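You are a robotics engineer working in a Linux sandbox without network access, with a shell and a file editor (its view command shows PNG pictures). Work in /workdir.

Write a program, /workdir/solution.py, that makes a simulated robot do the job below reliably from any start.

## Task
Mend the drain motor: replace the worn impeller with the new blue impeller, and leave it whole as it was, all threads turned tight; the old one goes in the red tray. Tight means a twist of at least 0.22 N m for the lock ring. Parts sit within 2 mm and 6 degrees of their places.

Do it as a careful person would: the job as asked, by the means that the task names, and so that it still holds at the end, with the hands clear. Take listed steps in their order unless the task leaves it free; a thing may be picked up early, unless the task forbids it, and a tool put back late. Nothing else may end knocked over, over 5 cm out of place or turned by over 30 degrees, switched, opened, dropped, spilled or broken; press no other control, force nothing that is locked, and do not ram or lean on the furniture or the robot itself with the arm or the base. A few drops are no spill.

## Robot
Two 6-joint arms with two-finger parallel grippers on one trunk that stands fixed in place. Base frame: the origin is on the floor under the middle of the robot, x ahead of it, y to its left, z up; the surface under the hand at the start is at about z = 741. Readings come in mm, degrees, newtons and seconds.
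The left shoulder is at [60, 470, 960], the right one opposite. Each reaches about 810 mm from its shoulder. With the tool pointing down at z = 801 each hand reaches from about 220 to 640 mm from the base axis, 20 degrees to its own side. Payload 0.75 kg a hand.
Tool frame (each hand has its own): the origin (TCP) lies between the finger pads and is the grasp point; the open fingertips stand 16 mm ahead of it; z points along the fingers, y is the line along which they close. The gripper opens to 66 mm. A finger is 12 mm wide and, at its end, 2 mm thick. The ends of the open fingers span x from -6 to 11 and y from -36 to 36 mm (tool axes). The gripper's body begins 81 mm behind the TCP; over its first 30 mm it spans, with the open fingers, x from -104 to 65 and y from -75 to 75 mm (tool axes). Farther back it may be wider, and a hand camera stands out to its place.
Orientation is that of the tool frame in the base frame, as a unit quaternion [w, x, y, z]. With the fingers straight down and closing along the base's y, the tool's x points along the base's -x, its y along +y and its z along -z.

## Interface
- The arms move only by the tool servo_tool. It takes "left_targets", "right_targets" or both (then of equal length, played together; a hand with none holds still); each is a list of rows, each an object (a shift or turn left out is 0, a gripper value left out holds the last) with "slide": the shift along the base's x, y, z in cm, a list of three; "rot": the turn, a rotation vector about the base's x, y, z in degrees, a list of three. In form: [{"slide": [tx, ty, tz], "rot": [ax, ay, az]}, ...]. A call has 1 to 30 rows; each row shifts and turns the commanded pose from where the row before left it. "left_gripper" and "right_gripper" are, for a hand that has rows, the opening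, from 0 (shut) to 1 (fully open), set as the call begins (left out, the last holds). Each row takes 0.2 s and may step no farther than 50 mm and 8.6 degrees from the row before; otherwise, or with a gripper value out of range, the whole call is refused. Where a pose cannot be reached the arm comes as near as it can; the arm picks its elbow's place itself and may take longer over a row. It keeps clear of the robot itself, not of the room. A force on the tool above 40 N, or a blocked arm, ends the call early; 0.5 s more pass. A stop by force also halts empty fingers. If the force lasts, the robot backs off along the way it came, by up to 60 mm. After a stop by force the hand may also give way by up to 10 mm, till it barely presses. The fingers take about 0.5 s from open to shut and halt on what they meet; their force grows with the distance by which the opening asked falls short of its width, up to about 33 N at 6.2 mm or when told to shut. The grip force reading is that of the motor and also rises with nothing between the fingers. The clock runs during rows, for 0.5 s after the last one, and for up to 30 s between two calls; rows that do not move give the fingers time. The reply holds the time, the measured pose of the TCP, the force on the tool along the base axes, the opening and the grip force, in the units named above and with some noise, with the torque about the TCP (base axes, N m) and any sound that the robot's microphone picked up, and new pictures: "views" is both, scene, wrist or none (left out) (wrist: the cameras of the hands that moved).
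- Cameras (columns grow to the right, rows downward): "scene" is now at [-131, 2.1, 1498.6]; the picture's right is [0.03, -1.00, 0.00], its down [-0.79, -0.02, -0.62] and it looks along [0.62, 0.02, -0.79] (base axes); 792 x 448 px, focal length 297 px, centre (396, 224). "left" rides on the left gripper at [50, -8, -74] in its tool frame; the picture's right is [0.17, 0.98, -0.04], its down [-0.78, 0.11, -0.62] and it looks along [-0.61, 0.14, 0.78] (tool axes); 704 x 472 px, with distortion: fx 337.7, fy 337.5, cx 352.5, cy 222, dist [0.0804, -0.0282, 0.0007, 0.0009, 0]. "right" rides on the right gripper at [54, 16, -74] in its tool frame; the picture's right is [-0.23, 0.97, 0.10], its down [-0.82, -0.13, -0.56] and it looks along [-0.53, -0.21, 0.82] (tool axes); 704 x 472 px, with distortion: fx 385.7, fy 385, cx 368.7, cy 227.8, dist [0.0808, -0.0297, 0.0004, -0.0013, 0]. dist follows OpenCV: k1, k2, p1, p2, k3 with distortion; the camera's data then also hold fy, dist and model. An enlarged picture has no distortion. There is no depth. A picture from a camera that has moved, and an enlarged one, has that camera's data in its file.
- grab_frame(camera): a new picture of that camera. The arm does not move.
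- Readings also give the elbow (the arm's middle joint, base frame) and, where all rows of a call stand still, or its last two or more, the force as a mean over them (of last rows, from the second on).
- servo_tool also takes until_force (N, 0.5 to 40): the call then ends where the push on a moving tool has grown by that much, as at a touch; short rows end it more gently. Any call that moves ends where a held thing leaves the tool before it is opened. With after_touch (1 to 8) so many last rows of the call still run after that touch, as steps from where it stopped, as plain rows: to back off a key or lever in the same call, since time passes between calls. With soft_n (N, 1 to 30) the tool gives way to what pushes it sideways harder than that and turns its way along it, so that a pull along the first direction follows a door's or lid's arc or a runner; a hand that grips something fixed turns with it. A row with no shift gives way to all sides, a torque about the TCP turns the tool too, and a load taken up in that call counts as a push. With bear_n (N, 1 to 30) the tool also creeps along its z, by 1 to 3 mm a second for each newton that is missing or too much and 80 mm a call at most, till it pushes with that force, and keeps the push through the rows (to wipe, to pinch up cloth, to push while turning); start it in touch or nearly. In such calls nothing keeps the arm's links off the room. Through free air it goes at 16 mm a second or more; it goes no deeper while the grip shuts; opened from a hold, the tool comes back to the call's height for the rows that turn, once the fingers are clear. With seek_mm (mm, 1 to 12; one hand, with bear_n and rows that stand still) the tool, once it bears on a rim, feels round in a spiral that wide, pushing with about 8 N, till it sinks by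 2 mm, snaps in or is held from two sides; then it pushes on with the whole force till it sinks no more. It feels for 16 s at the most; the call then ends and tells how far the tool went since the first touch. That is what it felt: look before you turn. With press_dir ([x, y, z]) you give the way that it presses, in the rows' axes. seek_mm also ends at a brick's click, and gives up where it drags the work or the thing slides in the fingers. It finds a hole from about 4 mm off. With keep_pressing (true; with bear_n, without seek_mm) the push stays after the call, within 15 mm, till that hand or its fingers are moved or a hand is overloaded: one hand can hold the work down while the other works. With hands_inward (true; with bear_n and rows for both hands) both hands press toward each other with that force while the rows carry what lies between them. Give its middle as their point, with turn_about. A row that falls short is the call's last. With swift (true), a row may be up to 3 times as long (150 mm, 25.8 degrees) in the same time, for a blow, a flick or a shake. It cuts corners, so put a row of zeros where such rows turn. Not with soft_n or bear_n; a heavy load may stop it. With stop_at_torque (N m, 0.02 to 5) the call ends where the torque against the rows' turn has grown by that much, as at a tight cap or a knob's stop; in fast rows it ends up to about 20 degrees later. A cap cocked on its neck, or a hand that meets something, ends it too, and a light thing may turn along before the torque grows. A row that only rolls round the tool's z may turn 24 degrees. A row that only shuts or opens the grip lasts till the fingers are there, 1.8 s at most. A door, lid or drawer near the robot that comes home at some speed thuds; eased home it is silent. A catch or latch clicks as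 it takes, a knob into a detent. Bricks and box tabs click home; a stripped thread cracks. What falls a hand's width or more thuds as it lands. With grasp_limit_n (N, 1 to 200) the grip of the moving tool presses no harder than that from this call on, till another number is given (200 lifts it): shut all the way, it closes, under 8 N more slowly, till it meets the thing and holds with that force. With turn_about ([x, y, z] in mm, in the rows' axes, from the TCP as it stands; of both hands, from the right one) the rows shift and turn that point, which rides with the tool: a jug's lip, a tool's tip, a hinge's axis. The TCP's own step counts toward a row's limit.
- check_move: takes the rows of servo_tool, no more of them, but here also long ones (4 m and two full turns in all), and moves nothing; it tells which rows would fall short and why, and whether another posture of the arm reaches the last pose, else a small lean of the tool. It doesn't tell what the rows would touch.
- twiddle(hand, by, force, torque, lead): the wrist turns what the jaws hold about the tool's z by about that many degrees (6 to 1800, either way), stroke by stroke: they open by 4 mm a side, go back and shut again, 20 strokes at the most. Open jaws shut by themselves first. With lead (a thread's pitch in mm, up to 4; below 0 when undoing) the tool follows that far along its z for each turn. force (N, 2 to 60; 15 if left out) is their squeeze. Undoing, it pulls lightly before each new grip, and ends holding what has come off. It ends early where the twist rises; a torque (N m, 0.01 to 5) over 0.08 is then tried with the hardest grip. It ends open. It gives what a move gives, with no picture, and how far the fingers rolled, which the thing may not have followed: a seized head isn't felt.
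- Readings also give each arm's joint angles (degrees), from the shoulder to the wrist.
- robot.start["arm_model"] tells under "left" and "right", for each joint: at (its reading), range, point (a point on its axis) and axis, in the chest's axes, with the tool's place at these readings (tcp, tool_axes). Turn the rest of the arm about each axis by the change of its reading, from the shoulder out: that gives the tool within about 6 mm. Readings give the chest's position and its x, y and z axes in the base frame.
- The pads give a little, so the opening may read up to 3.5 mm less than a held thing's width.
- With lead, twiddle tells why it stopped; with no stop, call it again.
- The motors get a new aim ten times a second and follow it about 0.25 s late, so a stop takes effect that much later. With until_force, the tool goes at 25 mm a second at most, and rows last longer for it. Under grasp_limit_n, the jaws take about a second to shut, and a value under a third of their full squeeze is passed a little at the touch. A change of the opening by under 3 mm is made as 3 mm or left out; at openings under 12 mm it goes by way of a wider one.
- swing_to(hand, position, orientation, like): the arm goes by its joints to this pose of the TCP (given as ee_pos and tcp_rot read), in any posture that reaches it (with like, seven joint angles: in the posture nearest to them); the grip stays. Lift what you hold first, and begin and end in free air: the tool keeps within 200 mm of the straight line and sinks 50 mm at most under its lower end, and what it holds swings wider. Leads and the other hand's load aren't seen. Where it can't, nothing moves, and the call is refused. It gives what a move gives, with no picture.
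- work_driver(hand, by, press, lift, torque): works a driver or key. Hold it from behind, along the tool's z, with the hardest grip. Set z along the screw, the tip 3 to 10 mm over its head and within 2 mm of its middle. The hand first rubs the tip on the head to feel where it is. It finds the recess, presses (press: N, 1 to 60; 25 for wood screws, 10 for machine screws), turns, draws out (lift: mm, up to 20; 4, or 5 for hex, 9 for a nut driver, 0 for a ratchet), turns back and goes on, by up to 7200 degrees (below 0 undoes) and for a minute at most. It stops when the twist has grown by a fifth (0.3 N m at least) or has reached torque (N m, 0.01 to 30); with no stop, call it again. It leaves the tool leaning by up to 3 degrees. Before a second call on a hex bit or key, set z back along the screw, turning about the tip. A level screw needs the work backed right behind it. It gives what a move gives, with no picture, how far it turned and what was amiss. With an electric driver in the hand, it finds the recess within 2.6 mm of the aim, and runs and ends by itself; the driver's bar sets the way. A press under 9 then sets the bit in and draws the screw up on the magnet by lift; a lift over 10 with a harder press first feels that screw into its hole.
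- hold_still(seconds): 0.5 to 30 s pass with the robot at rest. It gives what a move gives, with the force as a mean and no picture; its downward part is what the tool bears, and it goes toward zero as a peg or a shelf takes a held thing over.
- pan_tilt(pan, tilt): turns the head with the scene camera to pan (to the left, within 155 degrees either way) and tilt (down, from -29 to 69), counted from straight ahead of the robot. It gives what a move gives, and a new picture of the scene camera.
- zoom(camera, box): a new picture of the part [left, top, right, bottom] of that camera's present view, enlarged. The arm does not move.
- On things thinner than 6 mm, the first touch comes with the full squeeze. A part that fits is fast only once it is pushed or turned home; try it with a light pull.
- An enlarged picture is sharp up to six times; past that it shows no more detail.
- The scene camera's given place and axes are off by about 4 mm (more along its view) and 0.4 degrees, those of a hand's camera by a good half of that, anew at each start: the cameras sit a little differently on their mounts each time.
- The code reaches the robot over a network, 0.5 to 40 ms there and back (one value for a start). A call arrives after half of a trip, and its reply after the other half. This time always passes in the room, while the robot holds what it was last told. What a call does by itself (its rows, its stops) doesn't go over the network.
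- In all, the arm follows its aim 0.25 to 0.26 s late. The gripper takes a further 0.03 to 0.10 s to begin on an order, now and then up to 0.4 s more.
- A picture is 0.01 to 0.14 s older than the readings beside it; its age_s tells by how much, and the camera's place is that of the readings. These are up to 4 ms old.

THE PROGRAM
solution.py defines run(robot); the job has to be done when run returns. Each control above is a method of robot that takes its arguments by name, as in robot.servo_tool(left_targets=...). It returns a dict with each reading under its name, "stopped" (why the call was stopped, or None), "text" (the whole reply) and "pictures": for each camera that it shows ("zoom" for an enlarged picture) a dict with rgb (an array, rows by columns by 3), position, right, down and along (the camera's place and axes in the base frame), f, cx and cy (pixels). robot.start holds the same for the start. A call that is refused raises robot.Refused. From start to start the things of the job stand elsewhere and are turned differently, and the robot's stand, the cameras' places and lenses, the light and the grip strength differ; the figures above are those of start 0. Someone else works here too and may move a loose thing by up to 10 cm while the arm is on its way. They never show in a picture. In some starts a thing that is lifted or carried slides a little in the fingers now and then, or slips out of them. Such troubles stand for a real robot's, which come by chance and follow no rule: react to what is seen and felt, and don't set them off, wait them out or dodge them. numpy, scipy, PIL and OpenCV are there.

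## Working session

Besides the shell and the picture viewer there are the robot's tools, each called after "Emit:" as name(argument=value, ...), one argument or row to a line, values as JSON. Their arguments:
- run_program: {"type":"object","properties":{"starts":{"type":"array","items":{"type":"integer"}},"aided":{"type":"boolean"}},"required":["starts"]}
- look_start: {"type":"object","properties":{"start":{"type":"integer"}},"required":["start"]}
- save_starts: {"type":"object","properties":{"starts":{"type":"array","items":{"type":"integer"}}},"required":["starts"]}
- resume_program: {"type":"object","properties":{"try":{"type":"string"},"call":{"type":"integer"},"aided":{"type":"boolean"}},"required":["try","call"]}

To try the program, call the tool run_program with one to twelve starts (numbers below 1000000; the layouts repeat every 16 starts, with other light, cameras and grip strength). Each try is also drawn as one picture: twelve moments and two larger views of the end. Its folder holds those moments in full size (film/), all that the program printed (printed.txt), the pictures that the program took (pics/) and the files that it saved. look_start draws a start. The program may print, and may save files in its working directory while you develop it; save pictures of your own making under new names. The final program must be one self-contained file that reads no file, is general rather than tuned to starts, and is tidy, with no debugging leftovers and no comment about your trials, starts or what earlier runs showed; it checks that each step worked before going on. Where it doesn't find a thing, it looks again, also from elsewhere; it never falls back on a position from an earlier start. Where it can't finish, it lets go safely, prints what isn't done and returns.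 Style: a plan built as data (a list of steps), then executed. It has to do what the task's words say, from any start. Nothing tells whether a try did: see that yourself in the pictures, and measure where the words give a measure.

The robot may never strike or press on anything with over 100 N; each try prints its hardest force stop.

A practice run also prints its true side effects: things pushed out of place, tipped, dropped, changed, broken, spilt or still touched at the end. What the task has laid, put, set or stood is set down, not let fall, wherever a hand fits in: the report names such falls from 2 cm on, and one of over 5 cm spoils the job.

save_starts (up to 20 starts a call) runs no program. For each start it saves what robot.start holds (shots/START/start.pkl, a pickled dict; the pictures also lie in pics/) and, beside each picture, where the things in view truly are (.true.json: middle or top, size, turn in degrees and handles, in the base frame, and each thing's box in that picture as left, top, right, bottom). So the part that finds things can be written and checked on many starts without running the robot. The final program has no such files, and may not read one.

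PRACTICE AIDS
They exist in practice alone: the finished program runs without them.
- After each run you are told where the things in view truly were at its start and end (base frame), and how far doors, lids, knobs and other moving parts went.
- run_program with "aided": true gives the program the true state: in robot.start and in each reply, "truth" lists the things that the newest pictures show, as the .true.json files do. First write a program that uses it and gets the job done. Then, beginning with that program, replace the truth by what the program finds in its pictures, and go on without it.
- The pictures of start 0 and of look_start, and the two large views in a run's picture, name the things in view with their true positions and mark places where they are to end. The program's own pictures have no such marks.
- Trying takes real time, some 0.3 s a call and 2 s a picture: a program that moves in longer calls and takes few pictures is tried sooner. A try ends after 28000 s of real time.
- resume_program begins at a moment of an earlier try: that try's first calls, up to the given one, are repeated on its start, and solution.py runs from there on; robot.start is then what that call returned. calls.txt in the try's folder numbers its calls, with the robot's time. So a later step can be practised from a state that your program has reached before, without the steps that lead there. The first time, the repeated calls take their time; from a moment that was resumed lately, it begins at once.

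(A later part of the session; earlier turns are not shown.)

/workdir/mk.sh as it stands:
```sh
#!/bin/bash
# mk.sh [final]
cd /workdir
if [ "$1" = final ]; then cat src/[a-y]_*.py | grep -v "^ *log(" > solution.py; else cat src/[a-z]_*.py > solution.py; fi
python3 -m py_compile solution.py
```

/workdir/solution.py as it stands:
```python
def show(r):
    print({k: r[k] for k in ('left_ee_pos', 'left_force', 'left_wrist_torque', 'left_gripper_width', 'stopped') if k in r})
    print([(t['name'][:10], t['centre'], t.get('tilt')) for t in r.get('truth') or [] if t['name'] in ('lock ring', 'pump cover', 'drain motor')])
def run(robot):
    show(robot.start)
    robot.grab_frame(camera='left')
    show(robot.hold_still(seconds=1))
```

```bash
cd /workdir && cat src/d_arm.py src/z_debug.py
```

```text
# -------------------------------------------------------------------- arms

class Chain:
    """Kinematics of one arm, from the robot's own model of it."""
    JOINTS = [0, 1, 3, 4, 5, 6]

    def __init__(self, model, chest):
        self.rest, self.limits, points, axes = (np.array(model[key])[self.JOINTS]
                                                for key in ("at", "range", "point", "axis"))
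        self.points, self.axes = points + chest, unit(axes)
        self.tool = Pose(np.add(model["tcp"], chest), frame(model["tool_axes"]))

    def forward(self, joints):
        """The tool's pose, and its change with each joint."""
        link, points, axes = Pose(np.zeros(3)), [], []
        for point, axis, rotation in zip(self.points, self.axes, turn(self.axes * (joints - self.rest)[:, None])):
            points.append(link.place(point))
            axes.append(link.axes @ axis)
            link = link @ Pose(point - rotation @ point, rotation)
        tool = link @ self.tool
        return tool, np.c_[np.radians(np.cross(axes, tool.at - points)), axes].T

    def inverse(self, pose, joints):
        for _ in range(60):
            tool, slope = self.forward(joints)
            error = np.r_[pose.at - tool.at, turn_of(pose.axes @ tool.axes.T)]
            step = np.linalg.solve(slope.T @ slope + 0.01 * np.eye(6), slope.T @ error)
            joints = np.clip(joints + step * 15 / max(15, np.abs(step).max()), *self.limits.T)
            if np.abs(step).max() < 2e-3:
                break
        return joints


class Arm:
    """One arm, with its sag, joint friction and hand-eye errors taken out."""
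    STIFFNESS = 3500.0  # of shoulder and elbow, in N mm per degree
    FIRM = 22.0         # the hardest push, in N

    def __init__(self, robot, side):
        self.robot, self.side = robot, side
        self.chain = Chain(robot.start["arm_model"][side], robot.start["chest position"])
        self.shoulder = self.chain.points[1]
        self.friction = np.array([0.25, 0.6, 0.5, 0.05, 0.1, 0.35])  # how far a joint trails its aim
        self.sag = np.array([0.0, -1.0, -0.5, 0.0, 0.0, 0.0])       # how far it hangs below it
        self.lean = np.zeros(3)         # error of the read orientation, in axes that turn with the arm
        self.mount = Pose(np.zeros(3))  # error of the read pose that rolls with the hand
        self.drags = [-3.5]             # the force read while the empty hand rises
        self.finger_fits = []
        self.fingers = np.zeros(3)      # where the camera sees the TCP, against where it should
        self.offset = np.zeros(3)       # where this arm finds things, against where the working arm does
        self.load = None                # the part in the fingers
        self.held = None                # and its pose in the tool frame
        self.read(robot.start)
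        self.aim = self.joints

    def read(self, reply):
        """Take in a reply; the pose reading adds digits to the joint readings."""
        joints = np.array(reply[f"{self.side}_joint angles"])[Chain.JOINTS]
        tool, slope = self.chain.forward(joints)
        axes = Rotation.from_quat(np.roll(reply[f"{self.side}_tcp_rot"], -1)).as_matrix()
        error = np.r_[reply[f"{self.side}_ee_pos"] - tool.at, turn_of(axes @ tool.axes.T), np.zeros(6)]
        weight = np.repeat([10, 16, 25, 25], 3)
        self.joints = joints + np.linalg.lstsq(np.r_[slope, np.eye(6)] * weight[:, None], error * weight, rcond=None)[0]
        self.flange = self.chain.forward(self.joints)[0]
        self.width = reply[f"{self.side}_gripper_width"]
        self.twist = reply[f"{self.side}_wrist_torque"][2]
        self.force = reply[f"{self.side}_force"][2]

    @property
    def heavy(self):
        """Whether the hand, having just risen, bears more than a light part."""
        return self.force < np.median(self.drags) - 3

    def facing(self, point):
        """Axes with x pointing level from the shoulder toward a point."""
        return turn(UP * heading(point - self.shoulder))

    def hand(self, flange):
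        hand = flange @ self.mount
        return Pose(hand.at, turn(self.facing(hand.at) @ self.lean) @ hand.axes)

    @property
    def tool(self):
        return self.hand(self.flange) @ Pose(self.fingers)

    def joints_for(self, tool, near):
        hand = tool @ Pose(-self.fingers)
        hand = Pose(hand.at, turn(self.facing(hand.at) @ -self.lean) @ hand.axes)
        return self.chain.inverse(hand @ self.mount.inverse(), near)

    def stance(self, point, tilt=None, roll=0.0):
        """The tool at a point, leaning outward by tilt, or by the least that reaches."""
        tilt = self.tilt_to_reach(point) if tilt is None else tilt
        return Pose(point, self.facing(point) @ turn([0, -tilt, 0]) @ turn(UP * roll) @ TOOL_DOWN)

    def tilt_to_reach(self, point):
        """The least outward lean of the tool with which the arm gets to a point; 90 if none does."""
        tilts = np.radians(np.arange(90))
        offset = point - self.shoulder
        wrist = np.hypot(length(offset[..., :2])[..., None] - HAND * np.sin(tilts),
                         offset[..., 2:] + HAND * np.cos(tilts))
        return np.cumprod(wrist > REACH, -1).sum(-1)

    def reachable(self, tool):
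        """A pose, leant outward as far as the arm needs to get there."""
        leant = turn(np.outer(np.arange(60), -self.facing(tool.at)[:, 1])) @ tool.axes
        return Pose(tool.at, leant[length(tool.at - HAND * leant[:, :, 2] - self.shoulder).clip(REACH).argmin()])

    def servo(self, aims, opening=None, **options):
        """Play joint aims as rows."""
        if opening is not None:
            options[f"{self.side}_gripper"] = float(np.clip(opening / WIDE, 0, 1))
        for chunk in np.array_split(aims, (len(aims) + 29) // 30):
            poses = [self.chain.forward(aim)[0] for aim in (self.aim, *chunk)]
            rows = [{"slide": ((b.at - a.at) / 10).tolist(), "rot": turn_of(b.axes @ a.axes.T).tolist()}
                    for a, b in zip(poses, poses[1:])]
            reply = self.robot.servo_tool(**{f"{self.side}_targets": rows}, **options)
            self.read(reply)
            self.aim = chunk[-1]
            if reply["stopped"]:
                self.aim = self.joints
                raise Failed(f"the {self.side} arm {reply['stopped']}")
            if "out of reach" in reply["text"]:
                return self.anchor()

    def anchor(self):
        """Command the present pose absolutely, so that later rows start from a known command."""
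        aim = self.joints + self.sag
        pose = self.chain.forward(aim)[0]
        with suppress(self.robot.Refused):
            self.read(self.robot.swing_to(hand=self.side, position=pose.at.tolist(), like=np.insert(aim, 2, 0).tolist(),
                                          orientation=np.roll(Rotation.from_matrix(pose.axes).as_quat(), 1).tolist()))
            self.aim = aim

    def move(self, goal, speed=30.0, spin=6.0, free=True, push=0.0, **options):
        """Go straight to a pose, at so many mm and degrees a row.

        Each joint is aimed ahead by its friction. What is left over after a
        move through free air corrects the estimates of sag and friction.
        """
        start, goal = self.tool, self.reachable(goal)
        roll = self.joints_for(goal, self.joints * [1, 1, 1, 1, 1, 0])[5] - self.joints[5]
        roll *= self.chain.axes[5] @ self.chain.tool.axis
        swing = turn_of(goal.axes @ turn(UP * -roll) @ start.axes.T)
        rows = 1 + int(max(length(goal.at - start.at) / speed, length(swing + start.axis * roll) / spin,
                           length(swing + goal.axis * roll) / spin))
        path = [self.joints]
        for part in np.arange(1, rows + 1) / rows:
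            axes = turn(swing * part) @ start.axes @ turn(UP * roll * part)
            path.append(self.joints_for(Pose(start.at + (goal.at - start.at) * part, axes), path[-1]))
        ways = np.clip(np.diff(path, axis=0) * rows / 0.15, -1, 1)
        ways = np.r_[ways[:1], ways]
        slack = np.clip(self.aim - self.joints - self.sag, -self.friction - 0.1, self.friction + 0.1)
        aims = path + self.sag + self.friction * ways + slack * (1 - np.abs(ways))
        if push:
            lever = np.degrees(self.chain.forward(self.joints)[1][2, 1:3])
            lead = push * lever / self.STIFFNESS + np.sign(lever) * self.friction[1:3]
            aims[:, 1:3] = (path + self.sag)[:, 1:3] - lead
        self.servo([*np.linspace(self.aim, aims[0], 5 if push else 2)[1:-1], *aims, aims[-1]], **options)
        if free:
            if not self.load and (goal.at - start.at)[2] > 15 + 3 * length((goal.at - start.at)[:2]):
                self.drags.append(self.force)
            short = np.clip(path[-1] - self.joints, -1, 1)
            self.sag = self.sag + short * [0.3, 0.5, 0.4, 0.15, 0.15, 0.2]
            self.friction = np.clip(self.friction + 0.15 * short * ways[-1], 0, 1.2)

    def creep(self, goal, lag):
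        """Go up or down to a pose in small steps, keeping to the vertical through it.

        Gives up where the hand is held back by lag mm; tells whether it got there.
        """
        aim = UP * (self.tool.at - goal.at)
        way = -np.sign(aim[2])
        while way * (self.tool.at - goal.at)[2] < 0:
            error = self.tool.at - goal.at
            behind = way * (aim - error)[2]
            if behind > lag or abs(self.force) > self.FIRM:
                return False
            most = 0.35 * max(behind - 1, 0)
            aim = np.r_[(aim - 0.7 * error)[:2].clip(-most, most), aim[2] + 3 * way]
            self.move(goal.shifted(aim), free=False)
        return True

    def trim(self, point, carried, tolerance):
        """Bring a point of the tool frame over a point, by kicks that free the wrist from its friction."""
        aim = self.joints + self.sag
        for attempt in range(10):
            error = (point - self.tool.place(carried))[:2]
            if length(error) < tolerance:
                return
            step, slope = np.zeros(6), self.chain.forward(self.joints)[1][:2, 3:5] * (1 + carried[2] / HAND)
            step[3:5] = np.linalg.lstsq(slope, error, rcond=None)[0].clip(-2, 2)
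            aim = np.r_[aim[:3], (self.joints + self.sag + step)[3:]]
            kick = np.sign(step) * (np.abs(step) > 0.07) * 0.06 * (3 + attempt)
            self.servo([aim + kick, aim])

    def relax(self):
        """Stop pushing on whatever the hand touches."""
        self.servo(np.linspace(self.aim, self.joints + self.sag, 4)[1:])

    def grip(self, opening):
        self.servo([self.aim] * 4, opening)

    def look(self):
        """A picture of the hand's camera, placed truly, with the fingers left out."""
        reply = self.robot.grab_frame(camera=self.side)
        view = View(reply["pictures"][self.side])
        hand = self.hand(self.flange)
        view.camera = hand @ self.flange.inverse() @ view.camera
        if self.width > 62 and len(self.finger_fits) < 7:
            agreement, pose = locate(view, Fingers(self.width), hand, 1.0, within=6.5, height=3, tilt=0.01)
            if agreement > 0.45:
                self.finger_fits.append(hand.inverse().place(pose.at))
                self.fingers = np.median(self.finger_fits, 0)
        for finger in Fingers(self.width).bodies():
            view.block(self.tool.place(finger))
        return view

    def calibrate(self, sightings):
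        """Learn the hand-eye errors from sightings of one upright thing.

        Each sighting is the read flange pose, the camera's pose on the hand and
        the thing's pose before the camera at nominal size. Gives the thing's
        place and scale.
        """
        def misfit(x):
            self.lean, self.mount = x[4:7], Pose(np.r_[x[7:9], 0], turn(np.r_[x[9:11], 0]))
            seen = [self.hand(flange) @ camera @ Pose(thing.at * x[3], thing.axes)
                    for flange, camera, thing in sightings]
            return np.concatenate([np.r_[(pose.at - x[:3]) / [0.25, 0.25, 0.4], pose.axis[:2] / 0.008] for pose in seen]
                                  + [x[4:] / 5])

        flange, camera, thing = sightings[-1]
        best = least_squares(misfit, np.r_[(flange @ camera @ thing).at, 1, np.zeros(7)], loss="soft_l1").x
        if np.median(np.abs(misfit(best))) > 2 or not 0.8 < best[3] < 1.2:
            raise Failed("the views of the motor disagree")
        return best[:3], best[3]




# ---- development harness
import pickle as _pk, os as _os, traceback as _tb, sys as _sys
np.set_printoptions(precision=1, suppress=True, linewidth=220)
_logf = open('log.txt', 'w'); _st = dict(logged={}, n=0, truth={}, k=0, pic=None)
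_print = print
def log(*a): _print(_st['n'], *a, file=_logf, flush=True)
def print(*a): _print(*a); log(*a)
def _name(s): return next((k for k, v in globals().items() if v is s or type(v) is list and any(x is s for x in v)), type(s).__name__)
_locate = locate
def locate(view, shape, guess, scale, *a, **k):
    q, pose = _locate(view, shape, guess, scale, *a, **k)
    _os.makedirs('fits', exist_ok=True); _st['k'] += 1
    tag = f"{_st['n']:03d}_{_st['k']:03d}_{_name(shape)}"
    _pk.dump(dict(pic=_st['pic'], camera=tuple(view.camera), clear=np.packbits(view.clear), shape=_name(shape), guess=tuple(guess), scale=scale, a=a, k=k, q=q, pose=tuple(pose), truth=dict(_st['truth']), opening=getattr(shape, 'opening', 0)), open(f'fits/{tag}.pkl', 'wb'))
    log('  fit', _st['k'], _name(shape), '%.2f' % q, pose.at, 'd', pose.at - guess.at, 'tilt', turn_of(align(UP, pose.axis))[:2])
    return q, pose
_move = Arm.move
def _m(self, goal, *a, **k):
    _move(self, goal, *a, **k)
    if _sys._getframe(2).f_code.co_name != 'tighten': log('  move', _sys._getframe(1 + (_sys._getframe(1).f_code.co_name == 'creep')).f_code.co_name, self.side[0], goal.at, 'at', self.tool.at, 'F', round(_st['r'][self.side + '_force'][2]), 'w', self.width)
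Arm.move = _m
_trim = Arm.trim
def _t(self, point, carried, *a, **k):
    n = _st['n']; e = self.tool.place(carried) - point; _trim(self, point, carried, *a, **k); log('  trim', _st['n'] - n, e, self.tool.place(carried) - point)
Arm.trim = _t
def _far(a, b): return a is None or np.abs(np.subtract(a[0], b[0])).max() > 0.5 or abs((a[2] or 0) - (b[2] or 0)) > 1
class _Robot:
    def __init__(s, r): s.r = r; s.start = r.start; s.Refused = r.Refused
    def __getattr__(s, n):
        def f(**k):
            r = getattr(s.r, n)(**k); _st['n'] += 1; _st['r'] = r
            for p in (r.get('pictures') or {}).values(): _st['pic'] = dict(p, rgb=cv2.imencode('.png', np.asarray(p['rgb']))[1])
            extra = [l for l in r['text'].split('\n') if l and not l.startswith(('time_s', 'left_', 'right_', 'chest', 'head', 'left joints', 'right joints', 'stops so far', 'stopped in'))]
            if r['stopped'] or extra and n == 'servo_tool': log('  TEXT', r['stopped'], *extra)
            for t in r.get('truth') or []:
                if 'centre' in t and 'board' not in t['name']:
                    v = (t['centre'], t.get('yaw'), t.get('tilt'))
                    if _far(_st['logged'].get(t['name']), v): _st['logged'][t['name']] = v; log('     TRUE', t['name'], *v, *([t.get('size')] if t['name'] not in _st['truth'] else []))
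                    _st['truth'][t['name']] = v
            return r
        return f
_run = run
def run(robot):
    try: _run(_Robot(robot))
    except Exception: log(_tb.format_exc()); print(_tb.format_exc()[-130:])
def gather(job, shape, pose, top):
    arm = job.arm
    for h, roll, out in ((65, 0, 0), (40, 120, 0), (40, -120, 0), (40, 0, -25)):
        job.travel(arm, arm.stance(pose.at + UP * (top + h) + arm.facing(pose.at)[:, 0] * out, roll=roll), opening=WIDE)
        locate(arm.look(), shape, pose, job.scale, within=10, height=0.5, tilt=0.1)
_servo = Arm.servo
def _s(self, aims, *a, **k):
    j = self.joints; p = self.tool.at; _servo(self, aims, *a, **k)
    log('    J', _sys._getframe(1).f_code.co_name, 'dq', (100 * (self.joints - j)).astype(int)[:5], 'lag', (100 * (self.aim - self.joints)).astype(int), 'sag', (100 * self.sag).astype(int)[:5], 'dp', (self.tool.at - p) @ self.facing(p))
Arm.servo = _s
```

```bash
cd /workdir && sed -n 1,420p src/e_job.py
```

```text
# ----------------------------------------------------------------- the job

PAD = np.array([2.0, 0.0, 8.0])  # the middle of the finger pads in the tool frame
TIP = np.array([4.0, 0.0, 18.2])  # and their ends
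SEEN = 0.3                       # the share of a model's edges that must agree
RING_DOWN = 62.0                 # height of the lock ring when it is screwed down
PITCH = 2.0                      # of its thread
TIGHT = 0.28                     # N m: the twist asked for, with a margin for the reading's noise
STROKE = 288                     # how far the wrist turns it in one grip
ATTEMPTS = 5


@dataclass(eq=False)
class Part:
    """A part of the pump, with nominal sizes."""
    name: str
    looks: list         # its edge models
    tone: tuple         # how it stands out against the board
    under: Round        # the motor as it looks without this part
    radius: float
    hold: float         # height above its underside at which it is gripped
    width: float        # its width there
    clear: float        # height of its underside above the board where it clears the motor,
    entry: float        # where it starts to engage,
    seat: float         # and where it comes to rest
    peeks: tuple        # how far out and up from there to hold it, for the camera to see the motor
    fitted: bool = True
    pose: Pose = None


class Job:
    def __init__(self, robot):
        self.robot = robot
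        self.arms = [Arm(robot, side) for side in ("left", "right")]
        self.arm = None     # the arm that works on the motor
        self.level, self.scale = BENCH, 1.0
        self.scene_error = np.zeros(3)
        self.twists = [0.1] * 5     # as read while the ring is run down: mostly the wrist's own friction
        self.first_view = self.map = self.bare = self.board = self.tray = self.motor = self.motor_home = None
        self.ring = Part("lock ring", LOOSE_RING, DARK, COVERED_MOTOR, radius=29.2, hold=11.5, width=56.2,
                         clear=106, entry=74.5, seat=67.5, peeks=((-72, 6), (0, -21)))
        self.cover = Part("pump cover", [COVER], WHITE, OPEN_MOTOR, radius=24.3, hold=31, width=22.6,
                          clear=86, entry=70.5, seat=64, peeks=((25, 30),))
        self.worn = Part("worn impeller", [WORN_IMPELLER], BROWN, BARE_MOTOR, radius=18.5, hold=26, width=12,
                         clear=72, entry=71.5, seat=52, peeks=((22, 14),))
        self.new = replace(self.worn, name="blue impeller", looks=[NEW_IMPELLER], tone=BLUE, fitted=False)
        self.parts = self.ring, self.cover, self.worn, self.new

    # Moving about

    def over_motor(self, height):
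        return self.motor + UP * height * self.scale

    def on_motor(self, point):
        return length((point - self.motor)[:2]) < 15

    def arm_for(self, places, lean):
        """The working arm if it gets to all the places with at most that lean, else the arm that leans less."""
        leans = {arm: arm.tilt_to_reach(places + UP * 105).max() for arm in self.arms}
        return self.arm if leans[self.arm] <= max(lean, min(leans.values()) + 6) else min(leans, key=leans.get)

    def rise(self, arm, height):
        if arm.tool.at[2] < height - 5:
            arm.move(arm.tool.shifted(UP * (height - arm.tool.at[2])), speed=15)

    def travel(self, arm, goal, **options):
        """Go up, across and down to a pose, with the other arm out of the way."""
        self.stand_aside(self.arms[arm is self.arms[0]])
        way = np.linspace(arm.tool.at, goal.at, 30)[:, :2]
        if length(way[-1] - way[0]) > 45:
            past_motor = length(way - self.motor[:2]).min() < 110
            top = max(goal.at[2], self.level + (150 * self.scale if past_motor else 105))
            self.rise(arm, top)
            arm.anchor()
            arm.move(goal.shifted(UP * (top - goal.at[2])))
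        self.rise(arm, goal.at[2])
        arm.move(goal, speed=15, **options)

    def stand_aside(self, arm):
        aside = np.array([330, 0.94 * arm.shoulder[1], BENCH + 250])
        if length(aside - arm.tool.at) > 30:
            self.rise(arm, self.level + 150)
            arm.anchor()
            arm.move(arm.stance(aside), speed=40)

    # Looking

    def survey(self):
        """Map the bench with the scene camera."""
        for arm in self.arms:
            self.stand_aside(arm)
        for pan, tilt in ((0, 52), (12, 58), (-12, 46)):
            scene = View(self.robot.pan_tilt(pan=pan, tilt=tilt)["pictures"]["scene"])
            corners = scene.project([[x, y, self.level] for x in Survey.AREA[0] for y in Survey.AREA[1]])
            corners = corners.clip(0, scene.clear.shape[::-1])
            box = np.r_[corners.min(0), corners.max(0)].astype(int).tolist()
            view = View(self.robot.zoom(camera="scene", box=box)["pictures"]["zoom"])
            view.camera = view.camera.shifted(-self.scene_error)
            self.map = Survey(view, self.level)
            trays = self.map.trays()
            if trays:
                self.tray, self.first_view = trays[0], self.first_view or view
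                self.bare, self.board = self.map.board(self.tray)
                return
        raise Failed("the red tray is not in sight")

    def see(self, view, looks, guess, name, least=SEEN, **search):
        fits = [locate(view, look, guess, self.scale, **search) for look in looks]
        agreement, pose = max(fits, key=lambda fit: fit[0])
        if agreement < least:
            raise Failed(f"the {name} is not seen where it should be")
        return pose

    def see_motor(self, view, *looks, within=14):
        """Measure where the motor stands, as the working arm sees it."""
        pose = self.see(view, looks, Pose(self.motor), "motor", within=within, height=0.5, tilt=0.1)
        self.motor = np.r_[pose.at[:2], self.level]
        return Pose(self.motor)

    def see_held(self, arm):
        """Measure how the load sits in the fingers; give the picture with the load left out."""
        part = arm.load
        if not self.holds(arm, part):
            raise Failed(f"the {part.name} is not in the fingers")
        view = arm.look()
        part.pose = arm.tool @ arm.held
        if part is not self.worn:
            part.pose = self.see(view, part.looks, part.pose, part.name, height=3, tilt=12)
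            arm.held = arm.tool.inverse() @ part.pose
        if part is not self.ring:
            view.block(view.outline(part.looks[0], part.pose, self.scale)[0])
        log('  held', arm.held.at, turn_of(align(-UP, arm.held.axis)))
        return view

    def holds(self, arm, part):
        return abs(arm.width - part.width * self.scale) < 4

    def motor_places(self):
        return self.map.spots(DARK, 45, 28, ndimage.binary_erosion(self.board, iterations=15))[:3]

    def refind_motor(self):
        """Look for the motor where it was, then wherever the map shows something like it."""
        arm, last = self.arm, self.motor
        for self.motor in [last] + self.motor_places():
            self.travel(arm, arm.stance(self.over_motor(150)), opening=WIDE)
            with suppress(Failed):
                return self.see_motor(arm.look(), COVERED_MOTOR, OPEN_MOTOR, BARE_MOTOR, within=35)
        self.motor = last

    def places_of(self, part):
        """Where to look for a loose part: where it was, where new maps show its like, and on the motor."""
        if part.pose:
            yield part.pose.at
        known = [self.motor] + [other.pose.at for other in self.parts if other is not part and other.pose]
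        for _ in range(4):
            self.survey()
            off_board = ndimage.distance_transform_edt(~self.board) * Survey.CELL
            spots = self.map.blue_spots(off_board < 45) if part is self.new else []
            spots += self.map.spots(part.tone, 12, 0.9 * part.radius, off_board < 110, self.first_view)
            spots = [spot for spot in spots if length((known - spot)[:, :2]).min() > 25]
            if not spots:
                break
            known.append(spots[0])
            yield spots[0]
        yield self.over_motor(part.entry - 5)

    def find(self, part):
        """Measure a loose part, and give the arm that is then open above it."""
        for place in self.places_of(part):
            arm = self.arm_for([place], lean=28 if part.pose else 15)
            self.travel(arm, arm.stance(place + UP * 90), opening=WIDE)
            with suppress(Failed):
                part.pose = self.see(arm.look(), part.looks, Pose(place), part.name, within=35, leans=(25,))
                self.travel(arm, self.grasp_pose(arm, part).shifted(UP * 27))
                view = arm.look()
                part.pose = self.see(view, part.looks, part.pose, part.name, within=8)
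                if part is not self.new or view.share(is_blue, part.pose.place(np.outer(range(5, 30), UP))) > 0.3:
                    return arm
        raise Failed(f"the {part.name} is nowhere to be seen")

    def free_spot(self, radius, cost):
        """The cheapest place on the bare board with that much room."""
        room = ndimage.distance_transform_edt(np.pad(self.bare, 1))[1:-1, 1:-1] * Survey.CELL
        for part in self.parts:
            if part.pose and not part.fitted:
                room = np.minimum(room, length((self.map.grid - part.pose.at)[..., :2]) - part.radius - 15)
        room = np.minimum(room, length(self.map.grid - self.motor) - 80)
        places, room = self.map.grid[room > 25], room[room > 25]
        if not len(places):
            raise Failed("there is no room on the board")
        return places[np.argmin(cost(places) + 10 * np.maximum(radius - room, 0))]

    def spot_for(self, arm):
        """A place near the motor that this arm reaches, and the working arm from straight above."""
        return self.free_spot(55, lambda places: length(places - self.motor)
                              + 3 * np.abs(length((places - self.arm.shoulder)[:, :2]) - 440).clip(90)
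                              + (60 if arm is self.arm else 6) * arm.tilt_to_reach(places + UP * 105))

    # Handling

    def grasp_pose(self, arm, part, roll=0.0):
        point = part.pose.place(UP * part.hold * self.scale)
        if part is self.ring:
            roll += (heading(part.pose.axes[:, 0]) - heading(point - arm.shoulder) - roll) % 30 - 15
        tool = arm.stance(point, arm.tilt_to_reach(np.r_[point[:2], self.level + 105]), roll)
        if angle(part.pose.axis, UP) > 10:
            closing = tool.axes[:, 1]
            square = closing - part.pose.axis * (closing @ part.pose.axis)
            tool = Pose(point, align(closing, square) @ tool.axes)
        return tool @ Pose(-PAD)

    def carry_pose(self, point):
        """The working arm's pose that holds its load upright at a point."""
        tool = self.arm.stance(point, 0)
        axes = align((tool @ self.arm.held).axis, UP) @ tool.axes
        return Pose(point - axes @ self.arm.held.at, axes)

    def close_on(self, arm, part, roll=0.0):
        goal = self.grasp_pose(arm, part, roll)
        for height, tolerance in ((20, 1.2), (0, 0.7), (0, 0.7)):
            arm.move(goal.shifted(UP * height), speed=6, opening=part.width + 16)
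            arm.trim(goal.place(PAD), PAD, tolerance)
            if abs(arm.tool.at[2] - goal.at[2]) < 3:
                break
        arm.grip(0)
        if not self.holds(arm, part):
            raise Failed(f"the fingers missed the {part.name}")
        arm.load, arm.held = part, arm.tool.inverse() @ part.pose

    def let_go(self, arm):
        part, arm.load = arm.load, None
        part.pose = arm.tool @ arm.held
        arm.relax()
        arm.grip(part.width + 16)
        arm.move(arm.tool.shifted(UP * 32), speed=8)

    def pick(self, part):
        """Take a part that lies loose; give the arm that holds it."""
        arm = self.find(part)
        if self.on_motor(part.pose.at):
            return self.take_off(self.arm if part is self.ring else arm, part)
        self.close_on(arm, part)
        arm.move(arm.tool.shifted(UP * 20), speed=5)
        self.see_held(arm)
        return arm

    def hover(self, arm, spot):
        """Hold the load a little above a spot, as nearly upright as the arm can with its wrist bent."""
        upright = np.degrees(np.arctan2(-arm.held.axis[0], -arm.held.axis[2]))
        for tilt in np.linspace(np.clip(upright, -35, 40), 0, 9):
            tool = arm.reachable(arm.stance(spot + UP * 80, tilt))
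            if arm.joints_for(tool.shifted(UP * -50), arm.chain.rest)[4] > 18:
                break
        placed = tool @ arm.held
        above = spot + UP * (40 + arm.load.radius * length(placed.axis[:2]))
        self.travel(arm, tool.shifted(above - placed.place(UP * 12)))

    def set_down(self, arm):
        arm.move(arm.tool.shifted(UP * -16), speed=6)
        arm.creep(arm.tool.shifted(UP * -30), lag=3.5)
        self.let_go(arm)

    def put_aside(self, arm):
        self.hover(arm, self.spot_for(arm))
        self.set_down(arm)

    def fetch(self, part):
        """Get a part into the working arm's fingers, straight, by way of the board where need be."""
        for _ in range(4):
            arm = self.pick(part)
            if arm is self.arm and angle(arm.held.axis, -UP) < 6:
                return
            self.put_aside(arm)
        raise Failed(f"the {part.name} does not sit straight in the fingers")

    # The lock ring

    def see_ring(self, roll=0.0):
        """Measure the ring on the motor; give how far it stands above its place."""
        arm, ring = self.arm, self.ring
        ring.pose = Pose(np.r_[self.motor[:2], ring.pose.at[2]], turn(UP * heading(ring.pose.axes[:, 0])))
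        self.travel(arm, self.grasp_pose(arm, ring, roll).shifted(UP * 32), opening=WIDE)
        view = arm.look()
        self.see_motor(view, COVERED_MOTOR)
        guess = Pose(np.r_[self.motor[:2], ring.pose.at[2]], ring.pose.axes)
        ring.pose = self.see(view, FITTED_RING, guess, ring.name, least=0.25, within=2, tilt=0.5)
        log('  RING height', round((ring.pose.at[2] - self.level) / self.scale, 1))
        return (ring.pose.at[2] - self.level) / self.scale - RING_DOWN

    def grip_ring(self, roll=0.0):
        height = self.see_ring(roll)
        self.close_on(self.arm, self.ring, roll)
        return height

    def turn_ring(self, start, by, push):
        """Turn the gripped ring along its thread; the push keeps the motor from turning along."""
        pivot = Pose(start.place(PAD))
        screw = Pose(UP * by / 360 * PITCH * self.scale, turn(UP * by))
        self.arm.move(pivot @ screw @ pivot.inverse() @ start, free=False, push=push)
        log('  TW', by, round(self.arm.joints[5], 1), self.arm.twist, self.arm.force)

    def break_loose(self, start):
        for by, push in ((14, 14), (26, 24)):
            self.turn_ring(start, by, push)
            if abs(self.arm.twist) - np.median(self.twists) < TIGHT:
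                return
        raise Failed("the lock ring does not come loose")

    def run_down(self, push):
        """Screw the gripped ring on by one stroke, or till it is well tight; give the twist that it has met."""
        start, turned, end, twist = self.arm.tool, 0, STROKE, 0.0
        while turned < end and twist < 1.25 * TIGHT:
            turned += 6 if turned and twist < 0.25 * TIGHT else 2
            self.turn_ring(start, -turned, push)
            self.twists.append(self.arm.twist)
            twist = self.arm.twist - np.median(self.twists)
            if twist > 0.6 * TIGHT:
                end = min(end, turned + 10)
        log('  TWIST', turned, round(twist, 2), np.median(self.twists))
        return twist

    def unscrew(self):
        """Undo the ring stroke by stroke, till it follows a light pull."""
        arm = self.arm
        for stroke in range(8):
            height = self.grip_ring(-STROKE / 2)
            start = arm.tool
            if stroke == 0 or height < 1:
                self.break_loose(start)
            self.turn_ring(start, STROKE, push=6)
            if height < 5.8 and stroke < 4:
                self.let_go(arm)
            elif self.pull_off(arm):
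                return
        raise Failed("the lock ring does not come off")

    def slide_motor(self, to):
        """Shift the whole motor by its ring, with most of its weight taken off the board."""
        arm = self.arm
        self.grip_ring()
        start, shift = arm.tool, to - self.motor
        for offset in (UP * 10, shift + UP * 10, shift):
            arm.move(start.shifted(offset), speed=4, free=False)
        self.motor = self.motor + (arm.tool.at - start.at) * [1, 1, 0]
        self.let_go(arm)
        self.see_motor(arm.look(), COVERED_MOTOR)
        if not self.on_motor(to):
            raise Failed("the motor has not followed the hand")

    def calibrate(self):
        """Measure the whole motor, and the working arm's errors with it, from several sides."""
        arm, sightings, pose, self.scale = self.arm, [], Pose(self.motor), 1.0
        for height, out, roll, within in ((165, 0, 0, 40), (135, 0, 0, 12), (135, -25, 0, 8), (170, 10, 0, 8),
                                          (135, 0, 110, 10), (135, 0, -110, 10)):
            point = pose.place(UP * 95) + arm.facing(pose.at) @ [out, 0, height - 95]
            self.travel(arm, arm.stance(point, roll=roll), opening=WIDE)
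            view = arm.look()
            pose = self.see(view, [WHOLE_MOTOR], pose, "motor", within=within)
            sightings.append((arm.flange, arm.hand(arm.flange).inverse() @ view.camera,
                              view.camera.inverse() @ pose @ Pose(UP * 95)))
        middle, self.scale = arm.calibrate(sightings)
        self.motor = middle - UP * 95 * self.scale
        self.level = self.motor[2]
        self.ring.pose = Pose(self.over_motor(RING_DOWN), pose.axes)
        log('CAL', self.motor, round(self.scale, 4), 'lean', arm.lean, 'mount', arm.mount.at + arm.fingers)

    def pull_off(self, arm):
        """Draw the load up clear of the motor, or leave it there if the motor comes along; tell which."""
        part, rest = arm.load, arm.tool
        free, clear = (rest.shifted(UP * np.maximum(self.over_motor(height) - rest.place(arm.held.at), least))
                       for height, least in ((part.entry + 2, 6), (part.clear + 14, 16)))
        if arm.creep(free, lag=6 if part is self.ring else 28) and not arm.heavy:
            arm.move(clear, speed=5)
            if not arm.heavy:
                part.fitted = False
                return True
        arm.move(rest, speed=3, free=False)
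        self.let_go(arm)
        return False

    def take_off(self, arm, part):
        """Take a part off the motor; give the arm that holds it."""
        if part is self.ring:
            self.unscrew()
        else:
            if part.fitted:
                self.travel(arm, arm.stance(self.over_motor(part.seat + part.hold + 38)), opening=WIDE)
                view, shape = arm.look(), COVERED_MOTOR if part is self.cover else OPEN_MOTOR
                motor = (self.see_motor(view, shape) if arm is self.arm else
                         self.see(view, [shape], Pose(self.motor), "motor", within=20, height=8, tilt=3))
                part.pose, arm.offset = motor @ Pose(UP * part.seat * self.scale), motor.at - self.motor
            self.close_on(arm, part)
            if not self.pull_off(arm):
                raise Failed(f"the {part.name} does not come off")
        self.see_held(arm)
        return arm

    def engage(self, part):
        """Hold a part over the motor and lower it, again and again till it enters."""
        arm, peeks, facing = self.arm, part.peeks, self.arm.facing(self.motor)
        for offset in ((0, 0), (0, 0), (-0.9, 0), (0.9, 0), (0, 0.9), (0, -0.9), (0, 0)):
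            for out, up in peeks:
                self.travel(arm, self.carry_pose(self.over_motor(part.clear) + facing @ [out, 0, up]))
                self.see_motor(self.see_held(arm), part.under)
                if angle(arm.held.axis, -UP) > 9:
                    raise Failed(f"the {part.name} has tipped in the fingers")
            peeks, mouth = peeks[-1:], self.over_motor(part.entry) + facing @ [*offset, 0]
            if out:
                arm.move(self.carry_pose(self.over_motor(part.clear + 10)), speed=8)
            arm.move(self.carry_pose(mouth + UP * 5), speed=6)
            arm.trim(mouth, arm.held.at, 0.4)
            arm.creep(self.carry_pose(mouth - UP * 4), lag=4)
            log('  PECK', offset, (arm.tool.place(arm.held.at) - self.over_motor(part.entry)) @ facing)
            if (arm.tool.place(arm.held.at) - mouth)[2] < -2.8:
                return
        raise Failed(f"the {part.name} does not go on")

    def press_impeller(self):
        """Push the impeller down with the shut fingertips; tell whether it is home."""
        arm, top = self.arm, self.over_motor(self.new.seat + 33)
```

```bash
cd /workdir && sed -n 421,900p src/e_job.py; cat ed.py
```

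```text
        touch = arm.stance(top, 0) @ Pose(-TIP)
        arm.move(touch.shifted(UP * 26), speed=6)
        arm.grip(0)
        arm.move(touch.shifted(UP * (self.new.pose.at - self.over_motor(self.new.seat) + 6)), speed=6)
        arm.creep(touch.shifted(UP * -5), lag=16)
        log('  PRESS', (arm.tool.place(TIP) - top) @ arm.facing(top), arm.force)
        height = (arm.tool.place(TIP) - top)[2]
        arm.relax()
        arm.move(touch.shifted(UP * 18), speed=6)
        arm.grip(WIDE)
        self.see_motor(arm.look(), OPEN_MOTOR)
        return -3 < height < 2

    def cover_sits(self):
        self.arm.grip(WIDE)
        view, place = self.arm.look(), self.over_motor(self.cover.seat)
        self.cover.pose = self.see(view, [COVER], Pose(place), self.cover.name)
        log('  SEATED', self.cover.pose.at - place, angle(self.cover.pose.axis, UP).round(1))
        return (self.cover.pose.at - place)[2] < 2.5 and angle(self.cover.pose.axis, UP) < 3

    def ring_sits(self):
        return self.see_ring() < 10.5

    # The steps of the plan

    def find_motor(self):
        self.survey()
        for self.motor in self.motor_places():
            free_side = self.motor + 40 * unit(self.motor - self.tray)
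            self.arm = min(self.arms, key=lambda arm: length(free_side - arm.shoulder))
            with suppress(Failed):
                return self.calibrate()
        raise Failed("the motor is nowhere to be seen")

    def draw_in(self):
        """Bring the motor nearer if the hand cannot stand upright over it."""
        beyond = length((self.motor - self.arm.shoulder)[:2]) - 550
        if beyond > 10:
            self.motor_home = self.motor if self.motor_home is None else self.motor_home
            self.slide_motor(self.motor - self.arm.facing(self.motor)[:, 0] * beyond)
        if self.motor_home is not None:
            self.calibrate()

    def map_bench(self):
        """Correct the scene camera so that it sees the motor where the working arm does."""
        self.survey()
        agreement, seen = locate(self.map.view, WHOLE_MOTOR, Pose(self.motor, self.ring.pose.axes), self.scale,
                                 within=25, height=0.5, tilt=0.1)
        if agreement > SEEN:
            self.scene_error, self.first_view = self.scene_error + seen.at - self.motor, None
            self.survey()
        log('  TRAY', self.tray, self.scene_error)

    def set_aside(self, part):
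        self.put_aside(self.take_off(self.arm, part) if part.fitted else self.pick(part))

    def discard(self, part):
        arm = self.take_off(self.arm_for([self.motor, self.tray], lean=28), part) if part.fitted else self.pick(part)
        around = turn(np.outer(np.arange(0, 360, 10), UP))[:, 0] * 30
        for _ in range(3):
            floor = self.tray + arm.offset + UP * 4
            self.hover(arm, floor)
            if self.see_held(arm).share(is_red, floor + around) > 0.8:
                self.set_down(arm)
                view, place = arm.look(), part.pose.at
                if view.share(is_red, place + around / 3) > 0.5 or view.share(is_red, place + around) < 0.35:
                    raise Failed(f"the {part.name} is not seen in the tray")
                return
            self.survey()
        raise Failed("the red tray is not under the hand")

    def fit(self, part, sits):
        """Put a part in its place on the motor; sits tells whether it is there."""
        arm = self.arm
        if arm.load is not part:
            self.fetch(part)
        self.engage(part)
        arm.creep(self.carry_pose(self.over_motor(part.seat - 3)), lag=8)
        log('  HOME', (arm.tool.place(arm.held.at) - self.over_motor(part.seat)) @ arm.facing(self.motor))
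        self.let_go(arm)
        if not sits():
            raise Failed(f"the {part.name} does not sit in its place")
        part.fitted = True

    def tighten(self):
        """Run the ring down stroke by stroke; where it binds too high, take it off and start it anew."""
        twist = 0.0
        for _ in range(8):
            if not self.ring.fitted:
                self.fit(self.ring, self.ring_sits)
            height = self.grip_ring(STROKE / 2)
            twist = self.run_down(push=5 if height > 4.5 else 12 + 30 * twist)
            self.let_go(self.arm)
            if twist >= TIGHT:
                if any(self.see_ring(roll) < 2.5 for roll in (0, 90, -90)):
                    return
                self.unscrew()
        raise Failed("the lock ring does not run down tight")

    def clear_up(self):
        if self.motor_home is not None:
            self.slide_motor(self.motor_home)
        for arm in self.arms:
            self.stand_aside(arm)

    def regroup(self):
        """Get back to empty hands and a fresh view, after a step has gone wrong."""
        for arm in self.arms:
            arm.relax()
            part = arm.load
            if part and not self.holds(arm, part):
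                last = arm.tool.place(arm.held.at)
                part.pose = Pose(self.over_motor(part.seat) if self.on_motor(last) else np.r_[last[:2], self.level])
                arm.load = None
            if not arm.load:
                arm.grip(arm.width + 25)
            elif self.on_motor(arm.tool.place(arm.held.at)):
                self.pull_off(arm)
        self.survey()
        for arm in self.arms:
            if arm.load:
                self.put_aside(arm)
        if self.ring.pose:
            self.refind_motor()

    def withdraw(self, arm):
        """Set down what a hand may still hold, and get it out of the way."""
        if arm.load:
            arm.creep(arm.tool.shifted(UP * (self.level - arm.tool.at[2])), lag=4)
            self.let_go(arm)
        self.stand_aside(arm)


class Step(NamedTuple):
    words: str
    action: Callable
    arguments: tuple = ()


def plan(job):
    return [
        Step("find the motor", job.find_motor),
        Step("have the motor within reach", job.draw_in),
        Step("map the bench", job.map_bench),
        Step("unscrew the lock ring and set it aside", job.set_aside, (job.ring,)),
        Step("lift off the pump cover and set it aside", job.set_aside, (job.cover,)),
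        Step("lay the worn impeller in the red tray", job.discard, (job.worn,)),
        Step("push the blue impeller onto the shaft", job.fit, (job.new, job.press_impeller)),
        Step("put the pump cover back", job.fit, (job.cover, job.cover_sits)),
        Step("put the lock ring back", job.fit, (job.ring, job.ring_sits)),
        Step("turn the lock ring tight", job.tighten),
        Step("leave the motor in its place, with the hands clear", job.clear_up),
    ]


def succeeds(job, words, action, *arguments):
    try:
        log('STEP', words)
        action(*arguments)
    except (Failed, job.robot.Refused, ValueError, cv2.error) as trouble:
        print(f"Trouble in '{words}': {trouble}")
        return False
    return True


def carry_out(job, step):
    """Try a step till it has worked; tell whether it has."""
    for _ in range(ATTEMPTS):
        if succeeds(job, step.words, step.action, *step.arguments):
            return True
        if not any(succeeds(job, "free the hands and look again", job.regroup) for _ in range(ATTEMPTS)):
            break
    return False


def run(robot):
    job = Job(robot)
    steps = plan(job)
    while steps and carry_out(job, steps[0]):
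        steps.pop(0)
    for arm in job.arms:
        with suppress(Failed, robot.Refused):
            job.withdraw(arm)
    print("Not done: " + "; ".join(step.words for step in steps) if steps else "The drain motor is mended.")
def sub(f,*pairs):
    p='/workdir/src/'+f; t=open(p).read()
    for a,b in zip(pairs[::2],pairs[1::2]):
        assert t.count(a)==1,(t.count(a),a); t=t.replace(a,b)
    open(p,'w').write(t)
def method(f,name,new):
    import re
    p='/workdir/src/'+f; t=open(p).read()
    m=re.search(r'^( *)def '+name+r'\(.*?\n(?=\n+ {0,4}\S|\n*\Z)' ,t,re.S|re.M) if not new.startswith('def') else re.search(r'^def '+name+r'\(.*?\n(?=\n\n\S|\n*\Z)',t,re.S|re.M)
    open(p,'w').write(t[:m.start()]+new+t[m.end()+(not new):])
```

```bash
cd /workdir && ./mk.sh final && ls runs | tail -30 && cat runs/044_start103/printed.txt | head -20; cat runs/044_start108/printed.txt; ls runs/044_start103 runs/044_start103/film; cat lg.py; cat dev/ly.py
```

```text
040_start36
040_start37
040_start38
040_start39
040_start40
040_start41
040_start42
040_start43
041_start42
041_start44
042_start45
042_start46
042_start47
042_start48
042_start49
042_start50
042_start51
042_start52
042_start53
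042_start54
042_start55
042_start58
043_start56
044_start103
044_start108
045_start103
045_start108
046_start108
047_start108
048_start108
Trouble in 'lift off the pump cover and set it aside': the left arm stopped in row 6 (left hand): the held thing left the tool; the commanded pose is now the measured one
Trouble in 'lift off the pump cover and set it aside': the pump cover is nowhere to be seen
Trouble in 'lift off the pump cover and set it aside': the pump cover is nowhere to be seen
Trouble in 'lift off the pump cover and set it aside': the pump cover is nowhere to be seen
Trouble in 'lift off the pump cover and set it aside': the pump cover is nowhere to be seen
Not done: lift off the pump cover and set it aside; lay the worn impeller in the red tray; push the blue impeller onto the shaft; put the pump cover back; put the lock ring back; turn the lock ring tight; leave the motor in its place, with the hands clear
Trouble in 'put the lock ring back': the left arm stopped in row 3 (left hand): the force on the tool passed its limit at 40 N (the readings are from after the stop); the commanded pose is now the measured one
Trouble in 'put the lock ring back': the motor is not seen where it should be
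Trouble in 'put the lock ring back': the motor is not seen where it should be
Trouble in 'put the lock ring back': the motor is not seen where it should be
Trouble in 'put the lock ring back': the motor is not seen where it should be
Not done: put the lock ring back; turn the lock ring tight; leave the motor in its place, with the hands clear
runs/044_start103:
calls.txt
film
film.png
pics
printed.txt
solution.py

runs/044_start103/film:
00_0s.png
01_20s.png
02_55s.png
03_81s.png
04_106s.png
05_142s.png
06_205s.png
07_260s.png
08_321s.png
09_368s.png
10_461s.png
11_501s.png
#!/usr/bin/env python3
# lg.py run start [from [to]] [-g regex] [-v regex]
import sys,re
a=sys.argv[1:]; g=v=None
if '-g' in a: i=a.index('-g'); g=a[i+1]; del a[i:i+2]
if '-v' in a: i=a.index('-v'); v=a[i+1]; del a[i:i+2]
lo=int(a[2]) if a[2:] else 0; hi=int(a[3]) if a[3:] else 1e9
for s in a[1].split(','):
    out=''
    for l in open(f'/workdir/runs/{int(a[0]):03d}_start{s}/log.txt'):
        m=re.match(r'(\d+) ',l)
        if m and not lo<=int(m[1])<=hi: continue
        if ' J ' in l and not (g and 'J ' in g): continue
        if g and not re.search(g,l) or v and re.search(v,l): continue
        l=l.rstrip().replace('np.int64','').replace('array','').replace('np.float64','')
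        l=re.sub(r' +',' ',l); l=re.sub(r'\.0?([\], ]|$)',r'\1',l); l=l.replace('[ ','[').replace(' ]',']').replace(', ',' '); l=re.sub(r'\b0\.','.',l)
        if ' TRUE ' in l: out+=' |'+re.sub(r'^(\d+) TRUE (drain |pump |lock |red )?',r'\1 ',l).replace(' impeller','')
        else: out+='\n'+l[:420]
    print(f'== {s}'+out)
import sys,json,time; sys.path.insert(0,'/workdir/dev')
from show import *
ims=[]
for n in (201,211,236,245):
    f=f'/workdir/runs/044_start103/pics/{n}_left.png'
    p=json.load(open(f[:-3]+'json')); p['rgb']=cv2.imread(f)[...,::-1]; v=View(p); v.raw=p['rgb']
    g=Pose(np.array([470.,210,753])); t=time.time()
    q0,_=locate(v,COVER,g,.975,within=35,leans=(25,)); t1=time.time()
    q,pose=locate(v,FALLEN_COVER,g,.975,within=35,leans=(55,90,112),tilt=12)
    print(round(q0,2),round(q,2),pose.place(UP*20),angle(pose.axis,UP),heading(pose.axis),t1-t,time.time()-t1)
    ims.append(overlay(dict(view=v,shape=FALLEN_COVER,pose=pose,scale=.975,f=f,q=q),300))
sheet(ims)
```

View /workdir/start0/pics/000_scene.png

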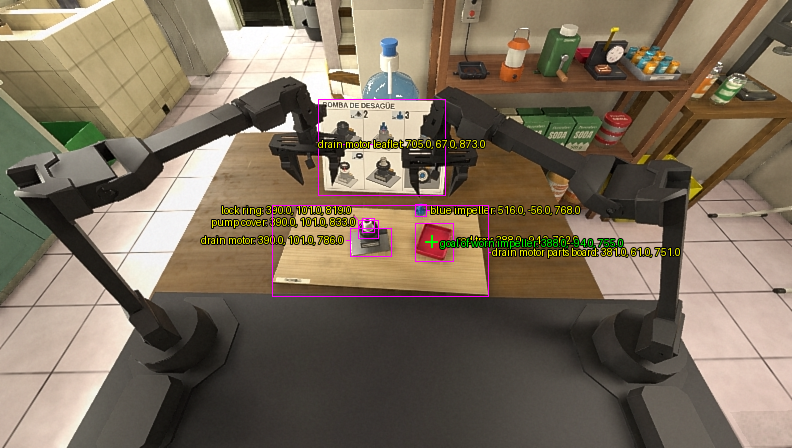

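```bash
cd /workdir && for d in runs/03[0-9]_* runs/04[0-5]_*; do n=$(grep -c "left the tool" $d/printed.txt); m=$(grep -c "Trouble" $d/printed.txt); echo -n "$(basename $d):$n/$m "; done; echo; grep -h "Trouble" runs/03[6-9]_*/printed.txt runs/04[0-5]_*/printed.txt | cut -c1-170 | sed 's/row [0-9]*/row N/' | sort | uniq -c | sort -rn; cat dev/show.py; cat mont.py
```

```text
030_start0:0/0 030_start5:0/0 031_start1:0/2 031_start12:0/5 031_start2:0/4 031_start3:0/5 031_start4:0/5 031_start8:0/5 032_start1:1/5 032_start10:0/0 032_start3:0/0 032_start5:0/1 032_start6:0/2 032_start7:1/6 032_start8:1/2 032_start9:0/3 033_start1:1/9 033_start5:0/0 033_start6:0/1 033_start7:0/1 033_start8:0/0 033_start9:0/4 034_start8:0/0 035_start1:0/0 035_start11:0/0 035_start12:0/0 035_start13:0/0 035_start14:0/0 035_start15:0/0 035_start4:0/0 035_start7:0/0 036_start1:1/2 036_start7:0/0 037_start11:0/0 037_start12:0/0 037_start13:1/1 037_start14:0/0 037_start15:0/0 037_start16:0/0 037_start18:0/0 037_start4:0/0 038_start19:0/0 038_start21:0/0 039_start28:0/0 039_start29:0/0 040_start32:0/0 040_start33:0/0 040_start34:0/1 040_start35:0/0 040_start36:0/0 040_start37:0/0 040_start38:0/1 040_start39:0/0 040_start40:0/0 040_start41:0/0 040_start42:0/5 040_start43:0/0 041_start42:0/1 041_start44:0/0 042_start45:0/0 042_start46:0/0 042_start47:0/0 042_start48:0/0 042_start49:0/1 042_start50:0/0 042_start51:0/0 042_start52:0/0 042_start53:0/0 042_start54:0/0 042_start55:0/0 042_start58:0/0 043_start56:0/0 044_start103:1/5 044_start108:0/5 045_start103:0/0 045_start108:0/0 
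      5 Trouble in 'push the blue impeller onto the shaft': the blue impeller does not sit straight in the fingers
      4 Trouble in 'put the lock ring back': the motor is not seen where it should be
      4 Trouble in 'lift off the pump cover and set it aside': the pump cover is nowhere to be seen
      2 Trouble in 'lift off the pump cover and set it aside': the left arm stopped in row N (left hand): the held thing left the tool; the commanded pose is now the measured one
      1 Trouble in 'unscrew the lock ring and set it aside': the lock ring is not seen where it should be
      1 Trouble in 'unscrew the lock ring and set it aside': the fingers missed the lock ring
      1 Trouble in 'put the lock ring back': the left arm stopped in row N (left hand): the force on the tool passed its limit at 40 N (the readings are from after the stop); the
      1 Trouble in 'push the blue impeller onto the shaft': the right arm stopped in row N (right hand): the held thing left the tool; the commanded pose is now the measured one
      1 Trouble in 'push the blue impeller onto the shaft': the blue impeller is nowhere to be seen
      1 Trouble in 'push the blue impeller onto the shaft': the blue impeller does not sit in its place
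      1 Trouble in 'lay the worn impeller in the red tray': the worn impeller does not come off
import sys,pickle,glob
for f in ('a_head','b_shapes','c_vision'): exec(open(f'/workdir/src/{f}.py').read())
np.set_printoptions(precision=2,suppress=True,linewidth=200)
def loadfit(f):
    d=pickle.load(open(f,'rb')); p=dict(d['pic']); p['rgb']=cv2.imdecode(p['rgb'],1); v=View(p); v.raw=p['rgb']; v.camera=Pose(*d['camera'])
    v.clear=np.unpackbits(d['clear'])[:v.clear.size].reshape(v.clear.shape).copy()
    d['name']=d['shape']; d['shape']=Fingers(d['opening']) if d['shape']=='Fingers' else globals().get(d['shape']); d['shape']=d['shape'][0] if type(d['shape']) is list else d['shape']; d['pose']=Pose(*d['pose']); d['guess']=Pose(*d['guess']); d['view']=v; d['f']=f
    return d
def overlay(d,size=380,full=False):
    v=d['view']; P,n=v.outline(d['shape'],d['pose'],d['scale']); uv=v.project(P)
    e,found,clear=nearest_edges(v,v.rgb@np.float32(d['shape'].tone),P,n,2); good=(found>0.2)&(length(e-uv)<0.8)
    c=(uv.min(0)+uv.max(0))/2; h=(uv.max(0)-uv.min(0)).max()/2+20
    if full: c=v.centre; h=v.rgb.shape[1]/2
    k=size/2/h; M=np.array([[k,0,size/2-k*c[0]],[0,k,size/2-k*c[1]]])
    im=(255*(v.raw[...,::-1]/255.)**0.7).astype(np.uint8); im[(v.clear>0)&(cv2.erode(v.clear,None)==0)]=(255,0,255)
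    im=cv2.warpAffine(im,M,(size,size),flags=cv2.INTER_CUBIC)
    for p,g,cl in zip(uv,good,clear):
        if cl: cv2.circle(im,tuple(np.round((M@[*p,1])*16).astype(int).tolist()),20,(0,255,0) if g else (0,0,255),-1,cv2.LINE_AA,4)
    cv2.putText(im,d['f'].split('_start')[-1].replace('fits/','')[:-4][:26]+' %.2f'%d['q'],(2,12),0,0.42,(0,255,255),1,cv2.LINE_AA)
    return im
def sheet(ims,cols=4,out='/workdir/pics/m.png'):
    ims=ims+[ims[0]*0]*(-len(ims)%cols); cv2.imwrite(out,np.vstack([np.hstack(ims[i:i+cols]) for i in range(0,len(ims),cols)]))
if __name__=='__main__':
    fs=[a for a in sys.argv[1:] if a[0]!='-']; D=[loadfit(f) for f in fs]
    if '-r' in sys.argv:
        for d in D: d['q'],d['pose']=locate(d['view'],d['shape'],d['guess'],d['scale'],*d['a'],**d['k'])
    sheet([overlay(d,380 if len(D)<9 else 280,'-f' in sys.argv) for d in D],min(4,len(D)) if len(D)<9 else 5)
import sys
from PIL import Image, ImageDraw
# usage: mont.py out cols scale files...
out,cols,sc=sys.argv[1],int(sys.argv[2]),float(sys.argv[3])
fs=sys.argv[4:]
ims=[Image.open(f).convert('RGB') for f in fs]
ims=[i.resize((int(i.width*sc),int(i.height*sc)),Image.LANCZOS) for i in ims]
w=max(i.width for i in ims);h=max(i.height for i in ims)
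rows=(len(ims)+cols-1)//cols
W=Image.new('RGB',(w*cols,h*rows))
for k,i in enumerate(ims):
    ImageDraw.Draw(i).text((2,2),'/'.join(fs[k].split('/')[-3:]).replace('/pics','')[-34:],fill=(255,255,0))
    W.paste(i,((k%cols)*w,(k//cols)*h))
W.save(out)
```

```bash
cd /workdir && ./mk.sh && python3 dev/ly.py
```

```text
0.26 0.59 [461.66 202.9  769.19] 112.0826388688308 157.59571847911084 1.0617961883544922 7.34407114982605
0.19 0.41 [461.77 201.37 768.66] 113.79404792969282 157.0636738218732 1.071376085281372 7.497880220413208
0.13 0.23 [465.15 198.07 759.33] 50.54186210697118 -105.55541791274192 1.0776333808898926 7.196740388870239
0.18 0.39 [461.56 201.11 770.05] 115.31359897438998 157.6865568773235 0.9371654987335205 7.050669193267822
```

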